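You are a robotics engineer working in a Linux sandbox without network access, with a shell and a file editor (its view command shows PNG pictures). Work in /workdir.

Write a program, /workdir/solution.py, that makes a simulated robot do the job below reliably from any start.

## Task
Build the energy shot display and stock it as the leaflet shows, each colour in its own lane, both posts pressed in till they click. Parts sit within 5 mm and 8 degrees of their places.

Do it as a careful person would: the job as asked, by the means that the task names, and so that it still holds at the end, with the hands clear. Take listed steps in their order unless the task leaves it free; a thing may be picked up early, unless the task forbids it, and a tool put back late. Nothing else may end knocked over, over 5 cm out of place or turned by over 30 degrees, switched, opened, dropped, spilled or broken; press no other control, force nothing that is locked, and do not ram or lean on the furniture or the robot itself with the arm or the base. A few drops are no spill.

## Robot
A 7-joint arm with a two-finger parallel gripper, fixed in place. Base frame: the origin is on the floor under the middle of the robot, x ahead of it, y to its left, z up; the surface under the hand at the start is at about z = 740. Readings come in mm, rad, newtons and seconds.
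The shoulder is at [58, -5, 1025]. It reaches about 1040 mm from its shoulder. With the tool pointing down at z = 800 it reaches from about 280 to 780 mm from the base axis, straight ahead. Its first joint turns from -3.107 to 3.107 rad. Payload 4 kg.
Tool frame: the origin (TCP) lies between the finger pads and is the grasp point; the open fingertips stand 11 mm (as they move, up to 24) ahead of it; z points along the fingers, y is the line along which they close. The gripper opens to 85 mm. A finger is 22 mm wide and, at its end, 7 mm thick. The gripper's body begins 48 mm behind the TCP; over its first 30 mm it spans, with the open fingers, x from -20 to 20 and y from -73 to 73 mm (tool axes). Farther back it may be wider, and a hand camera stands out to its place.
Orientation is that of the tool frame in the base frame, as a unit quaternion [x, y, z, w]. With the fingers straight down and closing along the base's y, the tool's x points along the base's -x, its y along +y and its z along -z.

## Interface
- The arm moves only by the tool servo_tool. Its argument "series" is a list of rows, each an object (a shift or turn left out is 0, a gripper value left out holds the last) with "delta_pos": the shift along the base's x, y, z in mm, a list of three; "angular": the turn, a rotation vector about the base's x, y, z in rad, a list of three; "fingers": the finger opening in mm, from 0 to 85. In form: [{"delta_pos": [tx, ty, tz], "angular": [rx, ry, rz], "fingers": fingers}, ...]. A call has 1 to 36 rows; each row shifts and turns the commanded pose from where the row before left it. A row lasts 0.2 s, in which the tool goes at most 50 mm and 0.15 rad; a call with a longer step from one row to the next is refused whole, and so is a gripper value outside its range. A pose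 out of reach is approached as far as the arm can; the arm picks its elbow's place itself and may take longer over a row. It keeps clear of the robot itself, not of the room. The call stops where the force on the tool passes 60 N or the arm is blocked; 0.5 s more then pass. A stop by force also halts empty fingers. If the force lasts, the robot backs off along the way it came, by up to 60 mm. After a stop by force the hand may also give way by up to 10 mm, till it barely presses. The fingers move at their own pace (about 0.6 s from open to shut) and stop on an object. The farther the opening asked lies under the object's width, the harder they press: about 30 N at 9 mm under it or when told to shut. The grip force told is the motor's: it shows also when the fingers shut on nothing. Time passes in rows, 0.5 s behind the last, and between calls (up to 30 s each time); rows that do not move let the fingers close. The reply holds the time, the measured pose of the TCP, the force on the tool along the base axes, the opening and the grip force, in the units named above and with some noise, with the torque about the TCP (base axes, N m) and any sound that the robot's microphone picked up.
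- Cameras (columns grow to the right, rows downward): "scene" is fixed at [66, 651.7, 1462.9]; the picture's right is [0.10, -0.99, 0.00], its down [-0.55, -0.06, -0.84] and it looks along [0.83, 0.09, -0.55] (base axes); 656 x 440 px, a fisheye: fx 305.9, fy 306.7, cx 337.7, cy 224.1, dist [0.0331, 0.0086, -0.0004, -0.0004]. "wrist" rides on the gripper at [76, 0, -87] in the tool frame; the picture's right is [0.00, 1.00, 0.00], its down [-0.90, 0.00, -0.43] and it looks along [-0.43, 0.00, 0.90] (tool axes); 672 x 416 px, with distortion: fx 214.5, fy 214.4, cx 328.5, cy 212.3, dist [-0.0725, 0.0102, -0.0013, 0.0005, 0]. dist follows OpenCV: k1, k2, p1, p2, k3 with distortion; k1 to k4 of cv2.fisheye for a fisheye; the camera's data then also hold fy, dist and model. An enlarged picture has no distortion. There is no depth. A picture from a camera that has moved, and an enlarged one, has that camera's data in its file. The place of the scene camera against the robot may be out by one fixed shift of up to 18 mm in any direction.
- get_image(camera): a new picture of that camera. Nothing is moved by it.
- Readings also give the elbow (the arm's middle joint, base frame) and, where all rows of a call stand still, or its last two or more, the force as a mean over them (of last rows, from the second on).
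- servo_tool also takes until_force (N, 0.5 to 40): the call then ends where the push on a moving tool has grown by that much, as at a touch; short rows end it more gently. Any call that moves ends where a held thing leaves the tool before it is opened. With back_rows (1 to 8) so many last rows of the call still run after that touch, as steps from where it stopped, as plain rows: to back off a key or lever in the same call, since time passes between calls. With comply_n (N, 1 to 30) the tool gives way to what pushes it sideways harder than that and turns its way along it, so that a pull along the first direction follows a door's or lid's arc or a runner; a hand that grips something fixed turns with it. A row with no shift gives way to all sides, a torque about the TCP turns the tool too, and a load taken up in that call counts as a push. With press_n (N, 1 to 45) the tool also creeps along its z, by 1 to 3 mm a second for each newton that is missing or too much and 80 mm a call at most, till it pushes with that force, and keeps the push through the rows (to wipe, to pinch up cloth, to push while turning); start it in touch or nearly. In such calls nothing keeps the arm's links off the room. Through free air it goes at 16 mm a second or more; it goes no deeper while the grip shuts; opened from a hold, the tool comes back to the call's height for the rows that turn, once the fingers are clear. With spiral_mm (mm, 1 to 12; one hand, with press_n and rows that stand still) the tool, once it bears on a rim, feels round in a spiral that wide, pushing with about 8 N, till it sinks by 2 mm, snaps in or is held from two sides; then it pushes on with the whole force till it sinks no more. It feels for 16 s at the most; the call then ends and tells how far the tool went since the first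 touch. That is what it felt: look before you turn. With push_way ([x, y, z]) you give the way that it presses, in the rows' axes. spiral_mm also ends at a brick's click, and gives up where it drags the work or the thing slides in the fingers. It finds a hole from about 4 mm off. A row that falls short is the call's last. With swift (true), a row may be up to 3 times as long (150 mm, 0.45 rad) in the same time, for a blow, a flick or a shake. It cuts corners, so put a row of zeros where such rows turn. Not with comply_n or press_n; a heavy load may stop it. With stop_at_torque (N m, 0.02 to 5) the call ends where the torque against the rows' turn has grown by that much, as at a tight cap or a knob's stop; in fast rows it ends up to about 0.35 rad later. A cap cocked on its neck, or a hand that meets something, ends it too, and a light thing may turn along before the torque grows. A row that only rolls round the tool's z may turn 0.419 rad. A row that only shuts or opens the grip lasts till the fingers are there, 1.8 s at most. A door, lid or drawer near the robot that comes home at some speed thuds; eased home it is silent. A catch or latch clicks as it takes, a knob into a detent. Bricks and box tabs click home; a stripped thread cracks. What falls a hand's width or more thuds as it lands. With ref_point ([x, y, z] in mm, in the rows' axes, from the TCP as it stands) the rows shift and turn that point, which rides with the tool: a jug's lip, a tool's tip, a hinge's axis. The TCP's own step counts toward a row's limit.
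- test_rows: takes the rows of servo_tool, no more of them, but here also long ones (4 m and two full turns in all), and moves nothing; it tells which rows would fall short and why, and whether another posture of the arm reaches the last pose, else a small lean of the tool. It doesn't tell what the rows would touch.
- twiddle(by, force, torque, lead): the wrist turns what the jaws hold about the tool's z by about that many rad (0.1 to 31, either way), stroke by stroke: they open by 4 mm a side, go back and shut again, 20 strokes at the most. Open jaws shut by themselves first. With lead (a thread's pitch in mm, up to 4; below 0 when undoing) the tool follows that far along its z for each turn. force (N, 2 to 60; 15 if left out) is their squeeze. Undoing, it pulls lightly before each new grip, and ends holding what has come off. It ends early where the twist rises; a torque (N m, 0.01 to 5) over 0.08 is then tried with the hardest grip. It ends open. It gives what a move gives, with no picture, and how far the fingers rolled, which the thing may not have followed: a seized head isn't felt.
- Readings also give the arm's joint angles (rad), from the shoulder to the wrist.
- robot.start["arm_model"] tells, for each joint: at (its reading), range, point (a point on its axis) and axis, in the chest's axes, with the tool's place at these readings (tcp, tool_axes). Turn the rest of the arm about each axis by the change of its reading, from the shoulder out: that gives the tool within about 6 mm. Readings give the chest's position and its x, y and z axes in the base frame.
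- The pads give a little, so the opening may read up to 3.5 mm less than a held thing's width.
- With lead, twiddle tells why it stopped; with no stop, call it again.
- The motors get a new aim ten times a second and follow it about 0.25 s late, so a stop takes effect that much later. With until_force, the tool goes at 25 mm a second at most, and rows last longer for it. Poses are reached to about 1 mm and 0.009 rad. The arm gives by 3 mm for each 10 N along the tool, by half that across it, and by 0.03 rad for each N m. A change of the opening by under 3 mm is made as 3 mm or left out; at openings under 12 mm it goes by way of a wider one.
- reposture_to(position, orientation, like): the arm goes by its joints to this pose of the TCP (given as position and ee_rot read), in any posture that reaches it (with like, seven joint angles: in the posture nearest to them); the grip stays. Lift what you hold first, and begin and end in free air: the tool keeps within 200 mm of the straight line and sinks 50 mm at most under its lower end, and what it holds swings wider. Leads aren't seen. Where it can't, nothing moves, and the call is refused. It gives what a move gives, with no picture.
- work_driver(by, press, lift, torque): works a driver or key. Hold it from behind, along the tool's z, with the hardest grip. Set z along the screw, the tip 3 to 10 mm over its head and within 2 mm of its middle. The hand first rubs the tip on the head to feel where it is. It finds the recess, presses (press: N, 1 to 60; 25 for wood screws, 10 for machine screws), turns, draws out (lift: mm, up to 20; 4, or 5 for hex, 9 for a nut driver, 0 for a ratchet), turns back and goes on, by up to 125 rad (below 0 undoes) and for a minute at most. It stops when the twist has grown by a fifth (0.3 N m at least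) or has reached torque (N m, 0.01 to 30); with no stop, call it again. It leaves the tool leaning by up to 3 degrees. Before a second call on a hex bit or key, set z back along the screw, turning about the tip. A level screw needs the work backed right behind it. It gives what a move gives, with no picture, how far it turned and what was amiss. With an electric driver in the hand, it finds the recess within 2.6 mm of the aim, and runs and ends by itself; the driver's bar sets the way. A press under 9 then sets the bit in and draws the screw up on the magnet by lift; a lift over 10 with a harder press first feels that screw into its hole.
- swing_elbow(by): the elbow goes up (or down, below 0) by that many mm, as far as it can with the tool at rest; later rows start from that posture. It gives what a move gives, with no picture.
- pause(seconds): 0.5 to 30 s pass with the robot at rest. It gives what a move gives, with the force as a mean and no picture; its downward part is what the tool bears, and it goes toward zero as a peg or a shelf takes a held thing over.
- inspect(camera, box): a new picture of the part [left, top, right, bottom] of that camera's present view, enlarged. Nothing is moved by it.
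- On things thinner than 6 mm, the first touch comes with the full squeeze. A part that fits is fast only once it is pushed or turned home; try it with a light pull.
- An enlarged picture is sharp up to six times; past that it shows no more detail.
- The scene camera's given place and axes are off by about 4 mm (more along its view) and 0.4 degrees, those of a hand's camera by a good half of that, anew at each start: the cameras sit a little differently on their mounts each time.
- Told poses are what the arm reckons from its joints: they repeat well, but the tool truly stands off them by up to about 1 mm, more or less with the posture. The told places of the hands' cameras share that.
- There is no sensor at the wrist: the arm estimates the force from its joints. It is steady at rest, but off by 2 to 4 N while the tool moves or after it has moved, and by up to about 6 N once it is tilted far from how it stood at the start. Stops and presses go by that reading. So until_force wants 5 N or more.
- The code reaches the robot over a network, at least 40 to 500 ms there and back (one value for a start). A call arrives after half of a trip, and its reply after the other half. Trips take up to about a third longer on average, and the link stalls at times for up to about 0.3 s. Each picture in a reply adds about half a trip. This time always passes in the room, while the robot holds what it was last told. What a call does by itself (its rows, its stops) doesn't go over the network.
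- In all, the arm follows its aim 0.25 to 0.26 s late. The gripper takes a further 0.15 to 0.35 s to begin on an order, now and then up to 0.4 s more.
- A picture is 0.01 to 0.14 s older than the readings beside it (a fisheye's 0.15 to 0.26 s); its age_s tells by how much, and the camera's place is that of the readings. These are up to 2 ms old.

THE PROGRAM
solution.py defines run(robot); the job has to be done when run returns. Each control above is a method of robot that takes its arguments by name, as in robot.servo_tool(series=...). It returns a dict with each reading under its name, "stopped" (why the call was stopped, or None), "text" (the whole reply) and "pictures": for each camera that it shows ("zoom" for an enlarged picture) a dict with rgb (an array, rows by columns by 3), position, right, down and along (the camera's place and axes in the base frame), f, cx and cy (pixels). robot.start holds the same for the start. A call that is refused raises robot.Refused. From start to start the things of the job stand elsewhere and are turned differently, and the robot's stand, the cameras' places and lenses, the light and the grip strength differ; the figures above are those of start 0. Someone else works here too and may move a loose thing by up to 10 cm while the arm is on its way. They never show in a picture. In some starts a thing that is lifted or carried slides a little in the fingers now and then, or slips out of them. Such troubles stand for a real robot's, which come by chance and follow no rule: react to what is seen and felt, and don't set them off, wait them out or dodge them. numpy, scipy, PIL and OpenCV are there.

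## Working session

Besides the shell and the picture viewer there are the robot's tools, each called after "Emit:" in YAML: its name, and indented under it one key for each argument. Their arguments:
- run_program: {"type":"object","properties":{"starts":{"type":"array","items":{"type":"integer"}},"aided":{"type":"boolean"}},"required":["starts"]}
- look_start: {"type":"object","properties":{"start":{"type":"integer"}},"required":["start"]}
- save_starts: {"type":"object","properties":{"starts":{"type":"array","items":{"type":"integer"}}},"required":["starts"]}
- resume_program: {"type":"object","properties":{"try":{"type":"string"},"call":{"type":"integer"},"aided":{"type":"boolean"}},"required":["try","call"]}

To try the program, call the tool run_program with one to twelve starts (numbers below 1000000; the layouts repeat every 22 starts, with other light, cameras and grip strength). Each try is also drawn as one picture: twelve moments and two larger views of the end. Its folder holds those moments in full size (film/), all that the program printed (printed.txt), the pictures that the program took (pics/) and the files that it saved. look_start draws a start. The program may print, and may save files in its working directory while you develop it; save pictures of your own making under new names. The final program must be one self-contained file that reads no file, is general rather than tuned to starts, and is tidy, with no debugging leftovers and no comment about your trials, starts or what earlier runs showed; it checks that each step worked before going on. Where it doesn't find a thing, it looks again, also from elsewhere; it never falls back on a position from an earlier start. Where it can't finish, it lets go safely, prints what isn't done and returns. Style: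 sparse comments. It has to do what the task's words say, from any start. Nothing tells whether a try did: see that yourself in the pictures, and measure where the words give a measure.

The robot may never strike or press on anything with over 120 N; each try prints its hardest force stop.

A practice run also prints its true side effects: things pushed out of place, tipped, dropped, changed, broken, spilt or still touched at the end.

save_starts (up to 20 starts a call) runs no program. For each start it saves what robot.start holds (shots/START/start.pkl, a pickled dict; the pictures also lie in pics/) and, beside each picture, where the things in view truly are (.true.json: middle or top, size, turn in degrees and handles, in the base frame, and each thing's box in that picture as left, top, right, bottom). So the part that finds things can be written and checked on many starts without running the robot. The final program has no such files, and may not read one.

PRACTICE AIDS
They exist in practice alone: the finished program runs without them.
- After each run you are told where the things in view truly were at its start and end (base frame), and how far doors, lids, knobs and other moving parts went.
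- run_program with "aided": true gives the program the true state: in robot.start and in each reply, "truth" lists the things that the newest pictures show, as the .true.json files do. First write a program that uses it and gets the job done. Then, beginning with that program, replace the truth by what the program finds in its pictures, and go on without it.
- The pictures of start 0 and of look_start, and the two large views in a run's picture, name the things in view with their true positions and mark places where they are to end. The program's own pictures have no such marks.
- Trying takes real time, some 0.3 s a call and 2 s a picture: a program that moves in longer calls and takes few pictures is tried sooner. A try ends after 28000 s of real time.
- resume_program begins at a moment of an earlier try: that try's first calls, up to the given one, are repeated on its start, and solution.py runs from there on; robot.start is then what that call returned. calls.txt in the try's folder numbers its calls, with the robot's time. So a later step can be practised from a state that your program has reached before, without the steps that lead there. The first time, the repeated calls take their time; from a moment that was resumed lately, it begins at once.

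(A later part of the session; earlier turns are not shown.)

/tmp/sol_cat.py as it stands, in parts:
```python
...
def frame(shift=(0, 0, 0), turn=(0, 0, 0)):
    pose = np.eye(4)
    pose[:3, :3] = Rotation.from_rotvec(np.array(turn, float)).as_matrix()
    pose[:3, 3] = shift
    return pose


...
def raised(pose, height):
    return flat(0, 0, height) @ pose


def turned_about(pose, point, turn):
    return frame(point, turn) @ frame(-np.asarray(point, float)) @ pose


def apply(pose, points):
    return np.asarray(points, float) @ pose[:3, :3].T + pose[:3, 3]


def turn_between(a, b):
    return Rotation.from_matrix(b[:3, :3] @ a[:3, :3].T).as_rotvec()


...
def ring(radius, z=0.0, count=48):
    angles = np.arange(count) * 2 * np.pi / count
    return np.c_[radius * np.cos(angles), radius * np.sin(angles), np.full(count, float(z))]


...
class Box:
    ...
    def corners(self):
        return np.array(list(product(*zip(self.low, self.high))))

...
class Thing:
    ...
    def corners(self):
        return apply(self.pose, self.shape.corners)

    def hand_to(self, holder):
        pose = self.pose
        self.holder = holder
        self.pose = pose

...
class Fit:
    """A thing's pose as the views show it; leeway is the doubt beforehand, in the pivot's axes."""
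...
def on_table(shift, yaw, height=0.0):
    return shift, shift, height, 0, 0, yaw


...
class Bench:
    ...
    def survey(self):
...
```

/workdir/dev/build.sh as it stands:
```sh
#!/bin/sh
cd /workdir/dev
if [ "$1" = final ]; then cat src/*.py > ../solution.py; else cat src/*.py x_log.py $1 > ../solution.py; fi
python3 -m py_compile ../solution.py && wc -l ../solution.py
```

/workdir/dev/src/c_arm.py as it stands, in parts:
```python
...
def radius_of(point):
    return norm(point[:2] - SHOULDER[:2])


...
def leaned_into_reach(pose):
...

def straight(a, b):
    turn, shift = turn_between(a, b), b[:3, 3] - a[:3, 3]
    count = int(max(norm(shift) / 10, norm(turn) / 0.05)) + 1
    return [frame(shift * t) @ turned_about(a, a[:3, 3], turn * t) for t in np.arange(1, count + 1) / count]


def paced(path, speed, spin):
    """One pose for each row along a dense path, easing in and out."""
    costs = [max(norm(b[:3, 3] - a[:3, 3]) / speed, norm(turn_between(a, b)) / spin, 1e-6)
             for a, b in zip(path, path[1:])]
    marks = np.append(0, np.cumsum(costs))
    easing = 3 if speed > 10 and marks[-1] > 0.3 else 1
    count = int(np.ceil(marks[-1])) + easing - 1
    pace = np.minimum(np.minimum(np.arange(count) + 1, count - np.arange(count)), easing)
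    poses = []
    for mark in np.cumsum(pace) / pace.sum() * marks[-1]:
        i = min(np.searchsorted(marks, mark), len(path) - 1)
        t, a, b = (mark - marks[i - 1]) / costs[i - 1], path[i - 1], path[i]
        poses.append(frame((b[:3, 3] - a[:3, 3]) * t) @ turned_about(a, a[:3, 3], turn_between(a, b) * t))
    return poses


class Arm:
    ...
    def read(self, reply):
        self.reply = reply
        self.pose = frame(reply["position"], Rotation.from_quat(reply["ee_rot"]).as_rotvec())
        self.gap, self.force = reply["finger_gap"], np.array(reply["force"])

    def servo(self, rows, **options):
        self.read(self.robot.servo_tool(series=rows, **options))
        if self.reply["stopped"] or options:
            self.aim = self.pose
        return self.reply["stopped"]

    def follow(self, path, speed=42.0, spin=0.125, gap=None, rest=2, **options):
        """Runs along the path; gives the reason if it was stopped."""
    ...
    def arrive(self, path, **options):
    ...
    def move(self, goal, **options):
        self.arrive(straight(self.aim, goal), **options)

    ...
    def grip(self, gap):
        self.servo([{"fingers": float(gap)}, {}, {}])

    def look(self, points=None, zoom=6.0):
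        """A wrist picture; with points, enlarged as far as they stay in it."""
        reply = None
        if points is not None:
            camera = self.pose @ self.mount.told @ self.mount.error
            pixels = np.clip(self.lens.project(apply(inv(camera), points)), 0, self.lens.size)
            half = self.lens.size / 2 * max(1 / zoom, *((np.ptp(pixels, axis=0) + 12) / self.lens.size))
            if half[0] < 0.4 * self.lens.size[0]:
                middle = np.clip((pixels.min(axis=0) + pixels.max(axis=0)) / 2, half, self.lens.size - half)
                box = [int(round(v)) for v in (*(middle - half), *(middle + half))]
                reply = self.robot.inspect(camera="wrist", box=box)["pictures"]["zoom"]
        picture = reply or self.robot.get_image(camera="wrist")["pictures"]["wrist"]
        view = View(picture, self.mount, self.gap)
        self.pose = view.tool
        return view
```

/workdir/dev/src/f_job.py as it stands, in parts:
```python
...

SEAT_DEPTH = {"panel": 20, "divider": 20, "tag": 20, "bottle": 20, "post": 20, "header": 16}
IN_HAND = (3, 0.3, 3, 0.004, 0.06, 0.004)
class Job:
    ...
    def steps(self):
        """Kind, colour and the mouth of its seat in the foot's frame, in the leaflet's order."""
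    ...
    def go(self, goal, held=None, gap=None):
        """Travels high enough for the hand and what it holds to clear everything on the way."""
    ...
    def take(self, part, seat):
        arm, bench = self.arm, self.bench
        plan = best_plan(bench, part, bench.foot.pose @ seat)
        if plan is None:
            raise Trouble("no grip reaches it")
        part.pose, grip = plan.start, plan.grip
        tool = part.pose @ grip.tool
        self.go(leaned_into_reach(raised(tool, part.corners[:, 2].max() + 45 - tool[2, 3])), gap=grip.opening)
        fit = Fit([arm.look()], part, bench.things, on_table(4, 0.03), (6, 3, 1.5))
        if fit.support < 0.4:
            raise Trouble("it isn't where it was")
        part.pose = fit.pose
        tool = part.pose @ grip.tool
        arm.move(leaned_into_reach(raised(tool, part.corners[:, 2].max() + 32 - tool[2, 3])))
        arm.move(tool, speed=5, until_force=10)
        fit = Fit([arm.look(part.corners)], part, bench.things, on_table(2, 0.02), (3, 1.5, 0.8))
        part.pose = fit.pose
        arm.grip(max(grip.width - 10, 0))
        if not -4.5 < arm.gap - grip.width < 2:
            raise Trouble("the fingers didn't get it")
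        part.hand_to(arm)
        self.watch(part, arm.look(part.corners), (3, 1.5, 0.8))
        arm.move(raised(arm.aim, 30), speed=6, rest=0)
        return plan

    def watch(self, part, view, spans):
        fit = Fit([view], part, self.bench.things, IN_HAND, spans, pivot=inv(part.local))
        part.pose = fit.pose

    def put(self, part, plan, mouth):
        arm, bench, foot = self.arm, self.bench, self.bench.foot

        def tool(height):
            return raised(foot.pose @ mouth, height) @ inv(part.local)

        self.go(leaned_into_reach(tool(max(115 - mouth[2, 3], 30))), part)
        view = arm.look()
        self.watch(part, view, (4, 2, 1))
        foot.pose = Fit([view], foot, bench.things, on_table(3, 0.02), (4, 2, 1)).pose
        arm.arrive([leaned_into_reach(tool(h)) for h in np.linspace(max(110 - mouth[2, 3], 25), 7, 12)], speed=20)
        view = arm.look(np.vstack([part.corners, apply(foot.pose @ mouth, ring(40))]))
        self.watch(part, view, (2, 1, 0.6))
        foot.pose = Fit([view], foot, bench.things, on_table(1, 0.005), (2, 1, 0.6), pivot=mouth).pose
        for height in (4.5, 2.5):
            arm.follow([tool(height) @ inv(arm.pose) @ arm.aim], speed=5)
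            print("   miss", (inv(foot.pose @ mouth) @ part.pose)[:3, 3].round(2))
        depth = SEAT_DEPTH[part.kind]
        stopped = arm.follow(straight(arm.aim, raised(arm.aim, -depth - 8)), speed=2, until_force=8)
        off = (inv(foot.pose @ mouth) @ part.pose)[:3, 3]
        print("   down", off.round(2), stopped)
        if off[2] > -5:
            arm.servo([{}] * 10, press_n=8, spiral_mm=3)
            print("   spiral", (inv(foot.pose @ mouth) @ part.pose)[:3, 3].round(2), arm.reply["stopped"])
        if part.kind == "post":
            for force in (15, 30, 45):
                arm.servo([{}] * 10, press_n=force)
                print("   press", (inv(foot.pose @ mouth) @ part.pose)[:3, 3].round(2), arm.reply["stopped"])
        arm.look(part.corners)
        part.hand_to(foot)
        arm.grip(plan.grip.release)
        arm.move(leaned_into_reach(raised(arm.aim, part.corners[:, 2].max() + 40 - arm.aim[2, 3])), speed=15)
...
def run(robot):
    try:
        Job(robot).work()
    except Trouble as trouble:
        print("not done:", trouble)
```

```bash
cd /workdir && cat dev/x_log.py dev/mont.py dev/t_plan.py dev/t_stock.py; ls runs/011_start0 runs/011_start0/pics | head -30; sed -n 1,75p runs/011_start0/printed.txt | cut -c1-220
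```

```text
import pickle as _pk, traceback as _tb, time as _tm
np.set_printoptions(precision=2, suppress=True, linewidth=200)
_LOG = []


class _Rec:
    def __init__(self, robot):
        self._r, self.start, self.Refused = robot, robot.start, robot.Refused
        self._keep('start', {}, robot.start)

    def _keep(self, name, kw, r):
        q = dict(r)
        q['pictures'] = {k: dict(p, rgb=None) for k, p in r.get('pictures', {}).items()}
        _LOG.append((name, kw, q))
        if name not in ('start', 'get_image', 'inspect'):
            extra = {k: v for k, v in r.items() if k not in ('stopped', 'text', 'clock', 'position', 'ee_rot', 'force', 'moment', 'finger_gap', 'finger_force', 'joint angles', 'elbow', 'chest position', 'chest axes', 'pictures', 'truth', 'mean force', 'stops so far') and not k.startswith(('joints allow', 'stopped in'))}
            print('      c%d %.0fs' % (len(_LOG) - 1, r['clock']), name[:5], len(kw.get('series', ())), {k: v for k, v in kw.items() if k != 'series'} or '', r.get('position'), 'F', r.get('force'), 'g', r.get('finger_gap'), r.get('finger_force'), (r['stopped'] or '').split(';')[0].replace('the force on the tool changed by as much as was asked', 'FORCE'), extra or '')

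    def __getattr__(self, name):
        def call(**kw):
            r = getattr(self._r, name)(**kw)
            self._keep(name, kw, r)
            return r
        return call


_fit_init, _run, _FITS = Fit.__init__, run, []


def _fit(self, views, thing, *a, **k):
    _fit_init(self, views, thing, *a, **k)
    if len(views) <= 3:
        _FITS.append(self if _KEEP else None)
        print('      f%d c%d' % (len(_FITS) - 1, len(_LOG) - 1), thing, 'n', self.count, 'sup %.2f' % self.support, self.change[:3], np.degrees(self.change[3:]), 'sd', self.spread[:3])


Fit.__init__, _KEEP = _fit, False


def run(robot):
    try:
        _run(_Rec(robot))
    except Exception:
        _tb.print_exc()
        print(_tb.format_exc())
    if not _KEEP:
        _pk.dump(_LOG, open('log.pkl', 'wb'))
        print('cpu', round(_tm.process_time()), 'clock', _LOG[-1][2].get('clock'))
        print(' ' * 2400 + '.')
import sys,pickle,cv2,numpy as np
def mont(ims,cols,out,scale=1):
    ims=[cv2.resize(i,(int(672*scale),int(416*scale)),interpolation=cv2.INTER_AREA) for i in ims]
    while len(ims)%cols: ims.append(np.zeros_like(ims[0]))
    cv2.imwrite(out,np.vstack([np.hstack(ims[k:k+cols]) for k in range(0,len(ims),cols)])[:,:,::-1])
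if __name__=='__main__':
    L=pickle.load(open(sys.argv[1]+'/log.pkl','rb'))
    idx=[int(a) for a in sys.argv[2].split(',')]
    ims=[]
    for i in idx:
        a=L[i]['rgb'].copy(); cv2.putText(a,f"{i} {L[i]['tag']}",(5,15),0,0.5,(255,255,0),1); ims.append(a)
    mont(ims,int(sys.argv[3]) if len(sys.argv)>3 else 2,'v/m.png',float(sys.argv[4]) if len(sys.argv)>4 else 1)
from lib import *
pickle.dump(survey(22)[0].told,open('mount.pkl','wb'))
for s in range(22,42):
    b=bench_of(s); t=time.time()
    seats=[('panel','yellow',flat(0,PANEL_ROW,8))]+[('divider','white',flat(x,DIVIDER_ROW,8,np.pi/2)) for x in DIVIDER_SLOTS]
    seats+=[('bottle',c,flat(x,y,8)) for y in (-4,42,-50) for c,x in b.lanes.items()]+[('tag',c,flat(x,TAG_ROW,8)) for c,x in b.lanes.items()]
    seats+=[('post','grey',flat(x,POST_ROW,8)) for x in POST_HOLES]+[('header','red',flat(0,POST_ROW,144))]
    line=''
    for k,c,l in seats:
        parts=sorted([p for p in b.things if p.kind==k and p.colour==c and p.holder is not b.foot],key=lambda p:radius_of(p.middle))
        for p in parts:
            plan=best_plan(b,p,b.foot.pose@l)
            if plan: break
        line+=' %s'%k[0]+('%.1f%s'%(plan.cost,'' if abs(plan.grip.tool[2,2])>0.999 else '/%d'%round(10*np.arcsin(plan.grip.tool[2,0]))) if plan else 'XXX')
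        p.holder=b.foot; p.local=l
    print(s,round(radius_of(b.foot.middle)),line,round(time.time()-t))
from lib import *
out={}
for s in range(22,42):
    foot,W,C,T=csurvey(s); t=time.time()
    b=Bench(None)
    d=pickle.load(open(f'/workdir/shots/{s-22}/start.pkl','rb'))
    TT=frame(d['position'],Rotation.from_quat(d['ee_rot']).as_rotvec())
    q=b.spot_foot(View(d['pictures']['wrist'],Mount(inv(TT)@told_pose(d['pictures']['wrist'])),85),500); e=norm(b.foot.pose[:3,3]-foot.pose[:3,3]); t1=time.time()-t
    b.foot=foot; b.table=foot.pose[2,3]
    try: b.take_stock(W)
    except Trouble as x: print(x)
    print(s,round(q,2),round(e),round(t1),b.lanes,len(b.things),[round(Fit(W,p,b.things,on_table(3,0.02),(4,2)).support,2) for p in b.things if p.kind in('post','stand','rack')],round(time.time()-t))
    out[s]=[(t.kind,t.colour,t.pose) for t in b.things]
pickle.dump(out,open('things.pkl','wb'))
runs/011_start0:
calls.txt
cases.pkl
film
film.png
log.pkl
pics
printed.txt
solution.py

runs/011_start0/pics:
000_scene.json
000_scene.png
000_wrist.json
000_wrist.png
001_wrist.json
001_wrist.png
004_wrist.json
004_wrist.png
007_zoom.json
007_zoom.png
008_zoom.json
008_zoom.png
011_zoom.json
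011_zoom.png
012_zoom.json
012_zoom.png
015_zoom.json
015_zoom.png
016_zoom.json
      f0 c1 black foot n 1586 sup 0.96 [ 0.72 -0.24  0.  ] [ 0.    0.   -0.15] sd [0.06 0.05 0.  ]
      f1 c1 black foot n 1586 sup 0.58 [-0.48  0.54  0.  ] [ 0.    0.   -0.17] sd [0.08 0.08 0.  ]
      f2 c1 black foot n 1608 sup 0.60 [-1.15 -1.1   0.  ] [ 0.    0.   -0.15] sd [0.08 0.07 0.  ]
      f3 c1 black foot n 1586 sup 0.35 [0.22 0.38 0.  ] [ 0.    0.   -1.08] sd [0.07 0.19 0.  ]
      f4 c1 black foot n 1586 sup 0.97 [-0.23  0.   -0.75] [ 0.  0. -0.] sd [0.07 0.05 0.15]
      f5 c1 black foot n 1586 sup 0.51 [ 0.34  0.2  -0.82] [ 0.    0.   -0.04] sd [0.09 0.09 0.2 ]
      c2 9s servo 27  [496.2, 164.8, 1039.4] F [-0.4, 0.4, 0.6] g 85.2 0.2  {"joints allow a turn about the tool's z of": [3.142, -4.014]}
      f6 c3 black foot n 1586 sup 0.98 [-1.31 -0.94  0.  ] [ 0.   0.  -0.1] sd [0.07 0.07 0.  ]
      f7 c3 black foot n 1477 sup 0.66 [0.37 0.02 0.  ] [ 0.    0.   -0.09] sd [0.09 0.1  0.  ]
      f8 c3 black foot n 1586 sup 0.61 [-0.15  1.23  0.  ] [ 0.   0.  -0.1] sd [0.09 0.1  0.  ]
      f9 c3 black foot n 1585 sup 0.46 [-0.89 -4.89  0.  ] [0.   0.   0.73] sd [0.08 0.14 0.  ]
      f10 c3 black foot n 1586 sup 0.99 [ 0.04 -0.15 -1.31] [0. 0. 0.] sd [0.07 0.07 0.21]
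      f11 c3 black foot n 1586 sup 0.53 [-0.08  0.18 -0.96] [0.   0.   0.02] sd [0.08 0.12 0.27]
      c4 16s servo 20  [495.8, 209.0, 937.7] F [-0.4, 0.6, 0.3] g 85.2 0.1  {"joints allow a turn about the tool's z of": [1.92, -5.934]}
      c7 21s servo 21  [451.2, 148.4, 938.0] F [-1.6, 0.5, 2.4] g 85.2 0.0  {"joints allow a turn about the tool's z of": [4.189, -4.189]}
      c10 27s servo 21  [525.2, 132.8, 937.7] F [-0.3, 0.8, 1.8] g 85.2 0.1  {"joints allow a turn about the tool's z of": [5.934, -1.92]}
      c13 32s servo 20  [485.0, 161.4, 1073.8] F [0.5, -0.7, -0.7] g 85.2 0.0  {"joints allow a turn about the tool's z of": [3.142, -4.014]}
      c15 35s servo 9  [382.0, 320.2, 1073.6] F [0.3, 0.3, 0.1] g 85.2 0.0  {"joints allow a turn about the tool's z of": [2.967, -4.014]}
      c17 40s servo 17  [382.4, 320.3, 1073.5] F [-1.5, -0.4, 0.5] g 85.2 0.1  {"joints allow a turn about the tool's z of": [4.887, -2.443]}
      c19 45s servo 24  [513.6, -26.0, 1073.2] F [0.2, 2.7, -0.8] g 85.2 0.0  {"joints allow a turn about the tool's z of": [3.142, -4.014]}
      c21 50s servo 17  [513.7, -26.3, 1073.7] F [0.1, 0.5, -0.8] g 85.2 0.0  {"joints allow a turn about the tool's z of": [1.222, -5.411]}
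## yellow panel [ 0.  77.5]
      c23 72s servo 30  [553.3, 495.0, 869.9] F [-0.1, 0.9, -0.8] g 23.6 0.0  {"joints allow a turn about the tool's z of": [3.665, -2.618]}
      f12 c24 yellow panel n 430 sup 0.84 [-0.52  0.45  0.  ] [ 0.    0.   -0.02] sd [0.18 0.06 0.  ]
      c25 74s servo 5  [553.1, 494.4, 857.4] F [0.7, 0.6, 1.1] g 23.6 0.1  {"joints allow a turn about the tool's z of": [3.84, -2.618]}
      c26 77s servo 11 {'until_force': 10} [553.1, 494.6, 815.1] F [-0.2, 0.6, 0.1] g 23.6 0.1  {"joints allow a turn about the tool's z of": [3.84, -2.793]}
      f13 c27 yellow panel n 305 sup 0.80 [-0.07  0.08  0.  ] [ 0.    0.   -0.03] sd [0.09 0.07 0.  ]
      c28 79s servo 3  [553.1, 494.7, 815.3] F [-0.1, 0.4, -0.2] g 4.7 27.5  {"joints allow a turn about the tool's z of": [3.84, -2.793]}
      f14 c29 yellow panel n 204 sup 0.72 [0.14 0.16 0.03] [-0.06 -1.23  0.22] sd [0.38 0.11 2.46]
      c30 81s servo 5  [552.7, 495.2, 845.3] F [-1.2, -0.2, -1.6] g 4.7 27.5  {"joints allow a turn about the tool's z of": [3.84, -2.618]}
      c31 85s servo 15  [572.2, 190.7, 925.2] F [-2.1, 0.8, 0.4] g 4.7 27.8  {"joints allow a turn about the tool's z of": [4.887, -2.618]}
      f15 c32 yellow panel n 245 sup 0.95 [-0.15 -0.14  0.85] [ 0.02  1.78 -0.03] sd [0.4  0.12 2.57]
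      f16 c32 black foot n 1076 sup 0.93 [-0.26 -0.26  0.  ] [ 0.    0.   -0.08] sd [0.06 0.07 0.  ]
      c33 88s servo 8  [571.8, 190.9, 845.6] F [0.3, 1.3, 1.6] g 4.7 27.8  {"joints allow a turn about the tool's z of": [4.887, -2.618]}
      f17 c34 yellow panel n 248 sup 0.94 [ 0.14  0.06 -0.18] [-0.02 -0.37  0.13] sd [0.36 0.13 2.44]
      f18 c34 black foot n 689 sup 0.91 [0.1  0.21 0.  ] [ 0.    0.   -0.02] sd [0.07 0.05 0.  ]
      c35 89s servo 3  [572.2, 190.5, 843.4] F [1.0, 1.1, 0.7] g 4.7 27.9  {"joints allow a turn about the tool's z of": [4.887, -2.618]}
   miss [-0.47 -0.44  4.45]
      c36 91s servo 3  [571.2, 191.4, 841.2] F [0.5, 0.8, 1.3] g 4.7 27.4  {"joints allow a turn about the tool's z of": [5.061, -2.618]}
   miss [0.4  0.58 2.25]
      c37 95s servo 16 {'until_force': 8} [572.0, 190.8, 816.3] F [0.4, 0.6, 5.2] g 4.7 27.5  {"joints allow a turn about the tool's z of": [5.061, -2.618]}
   down [  0.22  -0.23 -22.8 ] None
      c39 97s servo 3  [571.9, 190.7, 816.2] F [-0.2, 1.1, 1.5] g 16.1 0.1  {"joints allow a turn about the tool's z of": [5.061, -2.618]}
      c40 100s servo 8  [571.6, 190.9, 864.3] F [-1.2, 1.7, -2.2] g 16.1 0.1  {"joints allow a turn about the tool's z of": [4.887, -2.618]}
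      f19 c41 yellow panel n 404 sup 0.99 [-0.22 -0.19 -0.93] [ 0.08 -0.16  0.07] sd [0.32 0.16 4.11]
   seen [  0.05  -0.65 -23.75]
## white divider [-120.   -4.]
      c42 105s servo 19  [427.8, 405.0, 843.0] F [-0.1, 1.0, -0.2] g 23.9 0.1  {"joints allow a turn about the tool's z of": [2.793, -4.712]}
      f20 c43 white divider n 322 sup 0.99 [-0.55  0.06  0.  ] [0.   0.   0.12] sd [0.41 0.05 0.  ]
      c44 107s servo 5  [427.3, 405.3, 830.1] F [1.1, 1.0, 1.6] g 23.9 0.1  {"joints allow a turn about the tool's z of": [2.793, -4.712]}
      c45 110s servo 10 {'until_force': 10} [427.8, 405.1, 791.4] F [0.1, 0.0, 1.2] g 23.9 0.0  {"joints allow a turn about the tool's z of": [2.793, -4.712]}
      f21 c46 white divider n 252 sup 0.98 [-0.41  0.1   0.  ] [ 0.    0.   -0.09] sd [0.27 0.03 0.  ]
      c47 112s servo 3  [427.8, 405.2, 791.7] F [0.1, 0.0, 1.3] g 4.7 27.0  {"joints allow a turn about the tool's z of": [2.793, -4.712]}
      f22 c48 white divider n 144 sup 0.97 [-0.34 -0.28 -0.87] [ 0.08  0.62 -0.07] sd [0.61 0.06 2.13]
      c49 114s servo 5  [427.7, 405.3, 821.6] F [-0.4, 0.6, -2.4] g 4.7 26.8  {"joints allow a turn about the tool's z of": [2.793, -4.712]}
      c50 117s servo 10  [492.3, 284.6, 901.3] F [-0.5, 0.6, 1.1] g 4.7 27.1  {"joints allow a turn about the tool's z of": [3.142, -4.538]}
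      f23 c51 white divider n 179 sup 0.92 [ 0.92 -0.02 -1.13] [ 0.14 -0.22 -0.1 ] sd [0.75 0.12 2.44]
      f24 c51 black foot n 1247 sup 0.95 [-0.11  1.06  0.  ] [0.   0.   0.06] sd [0.05 0.05 0.  ]
      c52 120s servo 9  [492.9, 285.5, 819.7] F [0.7, 0.8, 1.9] g 4.7 27.1  {"joints allow a turn about the tool's z of": [3.316, -4.538]}
      f25 c53 white divider n 179 sup 0.97 [-0.39  0.   -1.01] [0.02 0.58 0.07] sd [0.53 0.06 1.94]
      f26 c53 black foot n 448 sup 0.79 [-0.94 -0.5   0.  ] [0.   0.   0.05] sd [0.09 0.03 0.  ]
      c54 121s servo 3  [492.6, 284.2, 815.8] F [0.0, -1.4, 1.2] g 4.7 27.3  {"joints allow a turn about the tool's z of": [3.316, -4.538]}
   miss [-0.13 -0.55  4.12]
      c55 122s servo 3  [492.5, 284.5, 815.0] F [0.0, -0.7, 1.6] g 4.7 27.5  {"joints allow a turn about the tool's z of": [3.142, -4.538]}
   miss [-0.24 -0.25  3.32]
      c56 126s servo 16 {'until_force': 8} [492.6, 285.2, 792.6] F [0.5, 0.8, 1.5] g 4.7 27.1 stopped in row 15: the force on the tool changed by as much as was asked; the commanded pose now lies on the row's line, as fa
   down [  0.37   0.54 -19.08] stopped in row 15: the force on the tool changed by as much as was asked; the commanded pose now lies on the row's line, as far along as the tool got
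      c58 128s servo 3  [492.7, 285.3, 792.6] F [0.6, 1.1, 1.4] g 16.1 0.2  {"joints allow a turn about the tool's z of": [3.316, -4.538]}
      c59 130s servo 8  [492.9, 285.5, 845.8] F [1.2, 0.1, -1.9] g 16.1 0.0  {"joints allow a turn about the tool's z of": [3.142, -4.538]}
      f27 c60 white divider n 315 sup 0.98 [ 0.29 -0.13 -1.85] [-0.03 -1.24 -0.02] sd [0.58 0.13 0.77]
   seen [  1.21   0.52 -20.87]
## white divider [-40.  -4.]
      c61 134s servo 11  [433.6, 454.8, 845.5] F [-1.0, 0.1, 2.8] g 23.9 0.0  {"joints allow a turn about the tool's z of": [2.618, -4.712]}
      f28 c62 white divider n 322 sup 0.99 [-0.38  0.43  0.  ] [0.   0.   0.13] sd [0.4  0.05 0.  ]
      c63 136s servo 5  [433.6, 455.1, 832.8] F [0.1, 0.4, 1.9] g 23.9 0.1  {"joints allow a turn about the tool's z of": [2.618, -4.712]}
```

View /workdir/start0/pics/000_wrist.png

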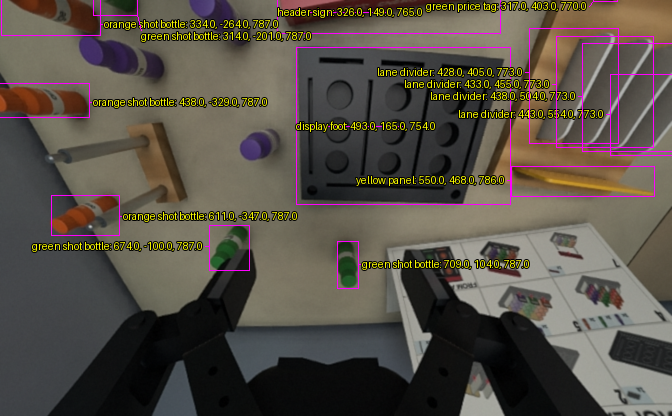

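View /workdir/start0/pics/000_scene.png

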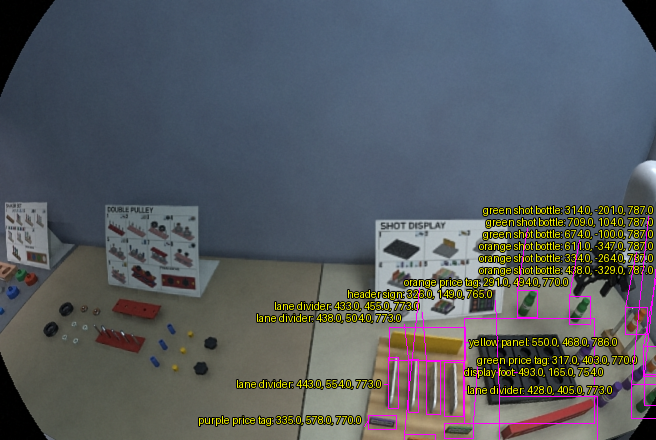

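```bash
cd /workdir/dev && python3 - <<'E'
import re
p='src/c_arm.py'; s=open(p).read()
s=s.replace('''def straight(a, b):
    turn, shift = turn_between(a, b), b[:3, 3] - a[:3, 3]
    count = int(max(norm(shift) / 10, norm(turn) / 0.05)) + 1
    return [frame(shift * t) @ turned_about(a, a[:3, 3], turn * t) for t in np.arange(1, count + 1) / count]
''','''def between(a, b, share):
    return frame((b[:3, 3] - a[:3, 3]) * share) @ turned_about(a, a[:3, 3], turn_between(a, b) * share)


def straight(a, b):
    count = int(max(norm(b[:3, 3] - a[:3, 3]) / 10, norm(turn_between(a, b)) / 0.05)) + 1
    return [between(a, b, share) for share in np.arange(1, count + 1) / count]
''')
s=s.replace('''        t, a, b = (mark - marks[i - 1]) / costs[i - 1], path[i - 1], path[i]
        poses.append(frame((b[:3, 3] - a[:3, 3]) * t) @ turned_about(a, a[:3, 3], turn_between(a, b) * t))
''','''        poses.append(between(path[i - 1], path[i], (mark - marks[i - 1]) / costs[i - 1]))
''')
s=s.replace('''        if self.reply["stopped"] or options:
            self.aim = self.pose
        return self.reply["stopped"]
''','''        if self.reply["stopped"] or "press_n" in options:
            self.aim = self.pose
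        elif not rows[-1] and norm(self.force) < 4:
            self.aim = between(self.aim, self.pose, 0.4)
        return self.reply["stopped"]
''')
s=s.replace('''        self.pose = view.tool
        return view''','''        self.pose, self.aim = view.tool, between(self.aim, view.tool, 0.4)
        return view''')
open(p,'w').write(s)
p='src/f_job.py'; s=open(p).read()
s=s.replace('{"panel": 20, "divider": 20, "tag": 20, "bottle": 20, "post": 20, "header": 16}','{"panel": 22, "divider": 22, "tag": 22, "bottle": 22, "post": 22, "header": 16}')
a=s.index('        part.hand_to(arm)'); b=s.index('def run(')
s=s[:a]+'''        part.hand_to(arm)
        off = grip.tool @ part.local @ grip.tool[:, 3]
        shift = (part.local @ grip.tool)[:3, 3] * (1, 0, 1)
        part.local = frame(shift) @ inv(grip.tool)
        print("   held", shift.round(2))
        arm.look(part.corners)
        arm.move(raised(arm.aim, 30), speed=6, rest=0)
        return plan

    def put(self, part, plan, mouth):
        arm, bench, foot = self.arm, self.bench, self.bench.foot

        def tool(height):
            return raised(foot.pose @ mouth, height) @ inv(part.local)

        def off():
            return (inv(foot.pose @ mouth) @ part.pose)[:3, 3].round(2)

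        self.go(leaned_into_reach(tool(max(115 - mouth[2, 3], 30))), part)
        view = arm.look()
        if arm.gap < plan.grip.width - 4.2:
            print("   LOST")
            part.hand_to(foot)
            part.local = raised(mouth, -20)
            arm.grip(85)
            arm.look()
            return
        foot.pose = Fit([view], foot, bench.things, on_table(3, 0.02), (4, 2, 1)).pose
        arm.arrive([leaned_into_reach(tool(h)) for h in np.linspace(max(110 - mouth[2, 3], 25), 16, 12)], speed=20)
        arm.look(part.corners)
        view = arm.look(np.vstack([part.corners, apply(foot.pose @ mouth, ring(40))]))
        foot.pose = Fit([view], foot, bench.things, on_table(1, 0.005), (2, 1, 0.6), pivot=mouth).pose
        arm.follow([tool(12)], speed=5)
        print("   miss", off())
        depth = SEAT_DEPTH[part.kind]
        stopped = arm.follow([tool(8), tool(-depth - 6)], speed=2.5, until_force=8)
        print("   down", off(), bool(stopped))
        if off()[2] > -10:
            arm.look(part.corners)
            arm.servo([{}] * 10, press_n=8, spiral_mm=4)
            print("   spiral", off(), arm.reply["stopped"])
        if part.kind == "post":
            for force in (14, 20, 26, 32, 38, 45):
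                arm.servo([{}] * 6, press_n=force)
                print("   press", force, off(), arm.reply.get("heard"))
                if arm.reply.get("heard"):
                    break
        arm.look(part.corners)
        part.hand_to(foot)
        part.local = raised(mouth, -depth)
        arm.grip(plan.grip.release)
        arm.move(leaned_into_reach(raised(arm.aim, part.corners[:, 2].max() + 40 - arm.aim[2, 3])), speed=15)
        fit = Fit([arm.look(part.corners)], part, bench.things, (1, 1, 5, 0.02, 0.02, 0.01), (5, 3, 1.5, 0.8))
        print("   seen", fit.change[:3].round(2), round(fit.support, 2))

    def work(self):
        bench = self.bench
        bench.survey()
        for kind, colour, mouth in self.steps():
            part = min((t for t in bench.things if (t.kind, t.colour) == (kind, colour) and t.holder is not bench.foot),
                       key=lambda t: radius_of(t.middle))
            print("##", part, mouth[:2, 3])
            try:
                plan = self.take(part, raised(mouth, -SEAT_DEPTH[kind]))
                self.put(part, plan, raised(inv(bench.foot.pose) @ plan.goal, SEAT_DEPTH[kind]))
            except Trouble as trouble:
                print("   TROUBLE", trouble)
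                if part.holder is self.arm:
                    raise
                part.hand_to(bench.foot)


'''+s[b:]
s=s.replace("        off = grip.tool @ part.local @ grip.tool[:, 3]\n","")
open(p,'w').write(s)
E
./build.sh
```

```text
1171 ../solution.py
```

Emit:
run_program:
  starts: [0,1,2,3,4,5]
  aided: true

```text
start 0: the program ran to its end; ended at 744 s after 413 calls; force stops 0; side effects: none; picture: runs/012_start0/film.png
truly, at the start (base frame, mm): display foot middle [493.0, 165.0, 754.0], turned -91.0 degrees; lane divider middle [443.0, 554.0, 773.0], turned -6.0 degrees; lane divider middle [438.0, 504.0, 773.0], turned -6.0 degrees; lane divider middle [433.0, 455.0, 773.0], turned -6.0 degrees; lane divider middle [428.0, 405.0, 773.0], turned -6.0 degrees; yellow panel middle [550.0, 468.0, 786.0], turned -96.0 degrees; header sign middle [326.0, 149.0, 765.0], turned 98.0 degrees; orange price tag middle [291.0, 494.0, 770.0], turned -96.0 degrees; orange shot bottle middle [438.0, -329.0, 787.0], turned -22.0 degrees; orange shot bottle middle [334.0, -264.0, 787.0], turned 1.0 degrees; orange shot bottle middle [611.0, -347.0, 787.0], turned -1.0 degrees; green price tag middle [317.0, 403.0, 770.0], turned -96.0 degrees; green shot bottle middle [674.0, -100.0, 787.0], turned -159.0 degrees; green shot bottle middle [709.0, 104.0, 787.0], turned -75.0 degrees; green shot bottle middle [314.0, -201.0, 787.0], turned -2.0 degrees; purple price tag middle [335.0, 578.0, 770.0], turned -96.0 degrees
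truly, at the end (base frame, mm): display foot middle [493.0, 165.0, 754.0], turned -91.0 degrees; lane divider middle [487.0, 45.0, 774.0], turned -1.0 degrees; lane divider middle [489.0, 125.0, 774.0], turned -1.0 degrees; lane divider middle [491.0, 205.0, 774.0], turned -2.0 degrees; lane divider middle [493.0, 285.0, 774.0], turned -1.0 degrees; yellow panel middle [571.0, 164.0, 787.0], turned -91.0 degrees; header sign middle [582.0, 164.0, 906.0], turned 89.0 degrees; orange price tag middle [406.0, 248.0, 771.0], turned 89.0 degrees; orange shot bottle middle [538.0, 244.0, 793.0], turned -22.0 degrees; orange shot bottle middle [491.0, 244.0, 793.0], turned 166.0 degrees; orange shot bottle middle [445.0, 246.0, 793.0], turned 72.0 degrees; green price tag middle [404.0, 168.0, 771.0], turned 89.0 degrees; green shot bottle middle [535.0, 164.0, 793.0], turned -115.0 degrees; green shot bottle middle [443.0, 167.0, 793.0], turned -46.0 degrees; green shot bottle middle [489.0, 165.0, 793.0], turned 101.0 degrees; purple price tag middle [402.0, 87.0, 771.0], turned 89.0 degrees
-1.16] [-0.22  0.17 -0.1 ] sd [0.45 0.69 2.27]
   seen [ 0.13  0.24 -1.16] 0.99
cpu 47 clock None
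                                                                                                                                                                                                                                                                                                                                                                                                                                                                                                                                                                                                                                                                                                                                                                                                                                                                                                                                                                                                                                                                                                                                                                                                                                                                                                                                                                                                                                                                                                                                                                                                                                                                                                                                                                                                                                                                                                                                                                                                                                                                                                                                                                                                                                                                                                                                                                                                                                                                                                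.

start 1: the program ran to its end; ended at 708 s after 413 calls; force stops 0; side effects: none; picture: runs/012_start1/film.png
truly, at the start (base frame, mm): display foot middle [417.0, 511.0, 750.0], turned 120.0 degrees; lane divider middle [64.0, 755.0, 769.0], turned 39.0 degrees; lane divider middle [95.0, 716.0, 769.0], turned 39.0 degrees; lane divider middle [127.0, 677.0, 769.0], turned 39.0 degrees; lane divider middle [158.0, 638.0, 769.0], turned 39.0 degrees; yellow panel middle [200.0, 769.0, 782.0], turned -51.0 degrees; header sign middle [308.0, 366.0, 761.0], turned 133.0 degrees; orange price tag middle [-1.0, 605.0, 766.0], turned -51.0 degrees; orange shot bottle middle [432.0, 129.0, 783.0], turned -70.0 degrees; orange shot bottle middle [720.0, 136.0, 783.0], turned -126.0 degrees; orange shot bottle middle [573.0, 315.0, 783.0], turned 102.0 degrees; green price tag middle [81.0, 559.0, 766.0], turned -51.0 degrees; green shot bottle middle [557.0, 215.0, 783.0], turned -40.0 degrees; green shot bottle middle [491.0, 279.0, 783.0], turned -83.0 degrees; green shot bottle middle [592.0, 58.0, 783.0], turned 18.0 degrees; purple price tag middle [-30.0, 696.0, 766.0], turned -51.0 degrees
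truly, at the end (base frame, mm): display foot middle [417.0, 511.0, 750.0], turned 120.0 degrees; lane divider middle [361.0, 617.0, 770.0], turned 30.0 degrees; lane divider middle [401.0, 548.0, 770.0], turned 30.0 degrees; lane divider middle [441.0, 479.0, 770.0], turned 30.0 degrees; lane divider middle [481.0, 409.0, 770.0], turned 30.0 degrees; yellow panel middle [352.0, 469.0, 794.0], turned 120.0 degrees; header sign middle [341.0, 466.0, 902.0], turned 120.0 degrees; orange price tag middle [535.0, 487.0, 767.0], turned -60.0 degrees; orange shot bottle middle [461.0, 444.0, 789.0], turned 19.0 degrees; orange shot bottle middle [501.0, 467.0, 789.0], turned -65.0 degrees; orange shot bottle middle [422.0, 421.0, 789.0], turned 57.0 degrees; green price tag middle [495.0, 556.0, 767.0], turned -60.0 degrees; green shot bottle middle [461.0, 537.0, 789.0], turned 66.0 degrees; green shot bottle middle [420.0, 514.0, 789.0], turned 22.0 degrees; green shot bottle middle [381.0, 490.0, 789.0], turned -11.0 degrees; purple price tag middle [454.0, 625.0, 767.0], turned -60.0 degrees
-0.86] [ 0.38 -0.54  0.11] sd [0.47 0.69 2.21]
   seen [ 0.11 -0.31 -0.86] 0.99
cpu 46 clock None
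                                                                                                                                                                                                                                                                                                                                                                                                                                                                                                                                                                                                                                                                                                                                                                                                                                                                                                                                                                                                                                                                                                                                                                                                                                                                                                                                                                                                                                                                                                                                                                                                                                                                                                                                                                                                                                                                                                                                                                                                                                                                                                                                                                                                                                                                                                                                                                                                                                                                                                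.

start 2: the program ran to its end; ended at 737 s after 422 calls; force stops 0; side effects: none; picture: runs/012_start2/film.png
truly, at the start (base frame, mm): display foot middle [427.0, 307.0, 751.0], turned -48.0 degrees; lane divider middle [153.0, 610.0, 770.0], turned 57.0 degrees; lane divider middle [195.0, 583.0, 770.0], turned 57.0 degrees; lane divider middle [237.0, 556.0, 770.0], turned 57.0 degrees; lane divider middle [279.0, 528.0, 770.0], turned 57.0 degrees; yellow panel middle [279.0, 666.0, 783.0], turned -33.0 degrees; header sign middle [307.0, 164.0, 762.0], turned -50.0 degrees; orange price tag middle [137.0, 448.0, 767.0], turned -33.0 degrees; orange shot bottle middle [835.0, 53.0, 784.0], turned -56.0 degrees; orange shot bottle middle [540.0, 148.0, 784.0], turned -142.0 degrees; orange shot bottle middle [613.0, 389.0, 784.0], turned -174.0 degrees; green price tag middle [230.0, 429.0, 767.0], turned -33.0 degrees; green shot bottle middle [461.0, 58.0, 784.0], turned 176.0 degrees; green shot bottle middle [740.0, 5.0, 784.0], turned -104.0 degrees; green shot bottle middle [636.0, 184.0, 784.0], turned 82.0 degrees; purple price tag middle [82.0, 525.0, 767.0], turned -33.0 degrees
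truly, at the end (base frame, mm): display foot middle [425.0, 306.0, 751.0], turned -49.0 degrees; lane divider middle [501.0, 213.0, 771.0], turned 41.0 degrees; lane divider middle [449.0, 274.0, 771.0], turned 41.0 degrees; lane divider middle [396.0, 334.0, 771.0], turned 41.0 degrees; lane divider middle [344.0, 394.0, 771.0], turned 41.0 degrees; header sign middle [493.0, 364.0, 903.0], turned -49.0 degrees; orange price tag middle [304.0, 307.0, 768.0], turned 131.0 degrees; orange shot bottle middle [335.0, 334.0, 790.0], turned 15.0 degrees; orange shot bottle middle [370.0, 363.0, 790.0], turned -40.0 degrees; orange shot bottle middle [405.0, 394.0, 790.0], turned 152.0 degrees; green price tag middle [358.0, 247.0, 768.0], turned 131.0 degrees; green shot bottle middle [422.0, 304.0, 790.0], turned 128.0 degrees; green shot bottle middle [388.0, 273.0, 790.0], turned -107.0 degrees; green shot bottle middle [457.0, 333.0, 790.0], turned 78.0 degrees; purple price tag middle [410.0, 187.0, 768.0], turned 131.0 degrees; purple shot bottle middle [509.0, 274.0, 790.0], turned -46.0 degrees
-1.34] [ 0.29 -0.16  0.15] sd [0.5  0.69 2.22]
   seen [-0.14 -0.34 -1.34] 0.99
cpu 47 clock None
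                                                                                                                                                                                                                                                                                                                                                                                                                                                                                                                                                                                                                                                                                                                                                                                                                                                                                                                                                                                                                                                                                                                                                                                                                                                                                                                                                                                                                                                                                                                                                                                                                                                                                                                                                                                                                                                                                                                                                                                                                                                                                                                                                                                                                                                                                                                                                                                                                                                                                                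.

start 3: the program ran to its end; ended at 861 s after 412 calls; force stops 0; side effects: none; picture: runs/012_start3/film.png
truly, at the start (base frame, mm): display foot middle [426.0, 320.0, 745.0], turned -43.0 degrees; lane divider middle [85.0, 644.0, 764.0], turned 51.0 degrees; lane divider middle [124.0, 612.0, 764.0], turned 51.0 degrees; lane divider middle [163.0, 581.0, 764.0], turned 51.0 degrees; lane divider middle [201.0, 549.0, 764.0], turned 51.0 degrees; yellow panel middle [216.0, 685.0, 777.0], turned -39.0 degrees; header sign middle [256.0, 217.0, 756.0], turned 118.0 degrees; orange price tag middle [52.0, 484.0, 761.0], turned -39.0 degrees; orange shot bottle middle [497.0, -4.0, 778.0], turned -10.0 degrees; orange shot bottle middle [766.0, 260.0, 778.0], turned -104.0 degrees; orange shot bottle middle [648.0, 411.0, 778.0], turned 96.0 degrees; green price tag middle [142.0, 456.0, 761.0], turned -39.0 degrees; green shot bottle middle [551.0, -122.0, 778.0], turned -72.0 degrees; green shot bottle middle [632.0, 246.0, 778.0], turned -133.0 degrees; green shot bottle middle [759.0, 149.0, 778.0], turned -104.0 degrees; purple price tag middle [6.0, 567.0, 761.0], turned -39.0 degrees
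truly, at the end (base frame, mm): display foot middle [426.0, 320.0, 745.0], turned -43.0 degrees; lane divider middle [511.0, 236.0, 765.0], turned 47.0 degrees; lane divider middle [454.0, 290.0, 765.0], turned 47.0 degrees; lane divider middle [395.0, 345.0, 765.0], turned 47.0 degrees; lane divider middle [336.0, 399.0, 765.0], turned 48.0 degrees; yellow panel middle [479.0, 378.0, 778.0], turned -43.0 degrees; header sign middle [487.0, 385.0, 897.0], turned -43.0 degrees; orange price tag middle [306.0, 309.0, 762.0], turned 137.0 degrees; orange shot bottle middle [365.0, 372.0, 784.0], turned 113.0 degrees; orange shot bottle middle [334.0, 338.0, 784.0], turned -42.0 degrees; orange shot bottle middle [396.0, 405.0, 784.0], turned 144.0 degrees; green price tag middle [365.0, 254.0, 762.0], turned 137.0 degrees; green shot bottle middle [424.0, 317.0, 784.0], turned -86.0 degrees; green shot bottle middle [455.0, 352.0, 784.0], turned -147.0 degrees; green shot bottle middle [393.0, 284.0, 784.0], turned -101.0 degrees; purple price tag middle [424.0, 200.0, 762.0], turned 137.0 degrees
-1.6 ] [ 0.06 -0.2  -0.25] sd [0.46 0.69 2.26]
   seen [-0.05 -0.1  -1.6 ] 0.99
cpu 47 clock None
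                                                                                                                                                                                                                                                                                                                                                                                                                                                                                                                                                                                                                                                                                                                                                                                                                                                                                                                                                                                                                                                                                                                                                                                                                                                                                                                                                                                                                                                                                                                                                                                                                                                                                                                                                                                                                                                                                                                                                                                                                                                                                                                                                                                                                                                                                                                                                                                                                                                                                                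.

start 4: the program ran to its end; ended at 832 s after 415 calls; force stops 0; side effects: none; picture: runs/012_start4/film.png
truly, at the start (base frame, mm): display foot middle [391.0, 399.0, 750.0], turned -51.0 degrees; lane divider middle [139.0, 720.0, 769.0], turned 42.0 degrees; lane divider middle [173.0, 683.0, 769.0], turned 42.0 degrees; lane divider middle [207.0, 646.0, 769.0], turned 42.0 degrees; lane divider middle [240.0, 609.0, 769.0], turned 42.0 degrees; yellow panel middle [275.0, 742.0, 782.0], turned -48.0 degrees; header sign middle [221.0, 263.0, 761.0], turned -48.0 degrees; orange price tag middle [83.0, 566.0, 766.0], turned -48.0 degrees; orange shot bottle middle [486.0, 76.0, 783.0], turned -131.0 degrees; orange shot bottle middle [568.0, 31.0, 783.0], turned -16.0 degrees; orange shot bottle middle [739.0, 22.0, 783.0], turned -65.0 degrees; green price tag middle [168.0, 525.0, 766.0], turned -48.0 degrees; green shot bottle middle [742.0, 380.0, 783.0], turned 96.0 degrees; green shot bottle middle [549.0, 488.0, 783.0], turned -30.0 degrees; green shot bottle middle [410.0, 192.0, 783.0], turned 170.0 degrees; purple price tag middle [49.0, 655.0, 766.0], turned -48.0 degrees
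truly, at the end (base frame, mm): display foot middle [392.0, 398.0, 750.0], turned -51.0 degrees; lane divider middle [465.0, 303.0, 770.0], turned 39.0 degrees; lane divider middle [415.0, 365.0, 770.0], turned 39.0 degrees; lane divider middle [364.0, 427.0, 770.0], turned 39.0 degrees; lane divider middle [313.0, 489.0, 770.0], turned 39.0 degrees; yellow panel middle [454.0, 445.0, 794.0], turned 129.0 degrees; header sign middle [460.0, 455.0, 902.0], turned -51.0 degrees; orange price tag middle [271.0, 404.0, 767.0], turned 129.0 degrees; orange shot bottle middle [339.0, 458.0, 789.0], turned 28.0 degrees; orange shot bottle middle [373.0, 487.0, 789.0], turned -22.0 degrees; orange shot bottle middle [303.0, 430.0, 789.0], turned 18.0 degrees; green price tag middle [322.0, 342.0, 767.0], turned 129.0 degrees; green shot bottle middle [353.0, 368.0, 789.0], turned 134.0 degrees; green shot bottle middle [425.0, 424.0, 789.0], turned -6.0 degrees; green shot bottle middle [389.0, 396.0, 789.0], turned -151.0 degrees; purple price tag middle [373.0, 279.0, 767.0], turned 129.0 degrees
-1.07] [-0.01  0.64 -0.07] sd [0.48 0.69 2.24]
   seen [ 0.32  0.05 -1.07] 0.98
cpu 46 clock None
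                                                                                                                                                                                                                                                                                                                                                                                                                                                                                                                                                                                                                                                                                                                                                                                                                                                                                                                                                                                                                                                                                                                                                                                                                                                                                                                                                                                                                                                                                                                                                                                                                                                                                                                                                                                                                                                                                                                                                                                                                                                                                                                                                                                                                                                                                                                                                                                                                                                                                                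.

start 5: the program ran to its end; ended at 757 s after 413 calls; force stops 0; side effects: none; picture: runs/012_start5/film.png
truly, at the start (base frame, mm): display foot middle [500.0, 115.0, 763.0], turned -173.0 degrees; lane divider middle [490.0, 563.0, 782.0], turned 6.0 degrees; lane divider middle [495.0, 513.0, 782.0], turned 6.0 degrees; lane divider middle [500.0, 464.0, 782.0], turned 6.0 degrees; lane divider middle [505.0, 414.0, 782.0], turned 6.0 degrees; yellow panel middle [612.0, 500.0, 795.0], turned -84.0 degrees; header sign middle [315.0, 126.0, 774.0], turned -83.0 degrees; orange price tag middle [353.0, 474.0, 779.0], turned -84.0 degrees; orange shot bottle middle [619.0, -238.0, 796.0], turned -111.0 degrees; orange shot bottle middle [323.0, -92.0, 796.0], turned -12.0 degrees; orange shot bottle middle [399.0, -155.0, 796.0], turned 115.0 degrees; green price tag middle [397.0, 390.0, 779.0], turned -84.0 degrees; green shot bottle middle [389.0, -87.0, 796.0], turned 177.0 degrees; green shot bottle middle [626.0, -33.0, 796.0], turned 24.0 degrees; green shot bottle middle [720.0, -29.0, 796.0], turned -139.0 degrees; purple price tag middle [379.0, 565.0, 779.0], turned -84.0 degrees
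truly, at the end (base frame, mm): display foot middle [500.0, 115.0, 763.0], turned -173.0 degrees; lane divider middle [381.0, 105.0, 783.0], turned 97.0 degrees; lane divider middle [460.0, 115.0, 783.0], turned 96.0 degrees; lane divider middle [540.0, 125.0, 783.0], turned 97.0 degrees; lane divider middle [619.0, 134.0, 783.0], turned 97.0 degrees; yellow panel middle [509.0, 39.0, 796.0], turned 7.0 degrees; header sign middle [512.0, 28.0, 915.0], turned -173.0 degrees; orange price tag middle [570.0, 214.0, 780.0], turned 7.0 degrees; orange shot bottle middle [573.0, 174.0, 802.0], turned -60.0 degrees; orange shot bottle middle [579.0, 128.0, 802.0], turned 11.0 degrees; orange shot bottle middle [585.0, 83.0, 802.0], turned -164.0 degrees; green price tag middle [490.0, 205.0, 780.0], turned 6.0 degrees; green shot bottle middle [500.0, 119.0, 802.0], turned -117.0 degrees; green shot bottle middle [506.0, 74.0, 802.0], turned 91.0 degrees; green shot bottle middle [494.0, 164.0, 802.0], turned -87.0 degrees; purple price tag middle [411.0, 195.0, 780.0], turned 7.0 degrees
-1.08] [-0.34  0.15 -0.1 ] sd [0.48 0.69 2.23]
   seen [-0.13  0.34 -1.08] 0.97
cpu 46 clock None
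                                                                                                                                                                                                                                                                                                                                                                                                                                                                                                                                                                                                                                                                                                                                                                                                                                                                                                                                                                                                                                                                                                                                                                                                                                                                                                                                                                                                                                                                                                                                                                                                                                                                                                                                                                                                                                                                                                                                                                                                                                                                                                                                                                                                                                                                                                                                                                                                                                                                                                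.
```

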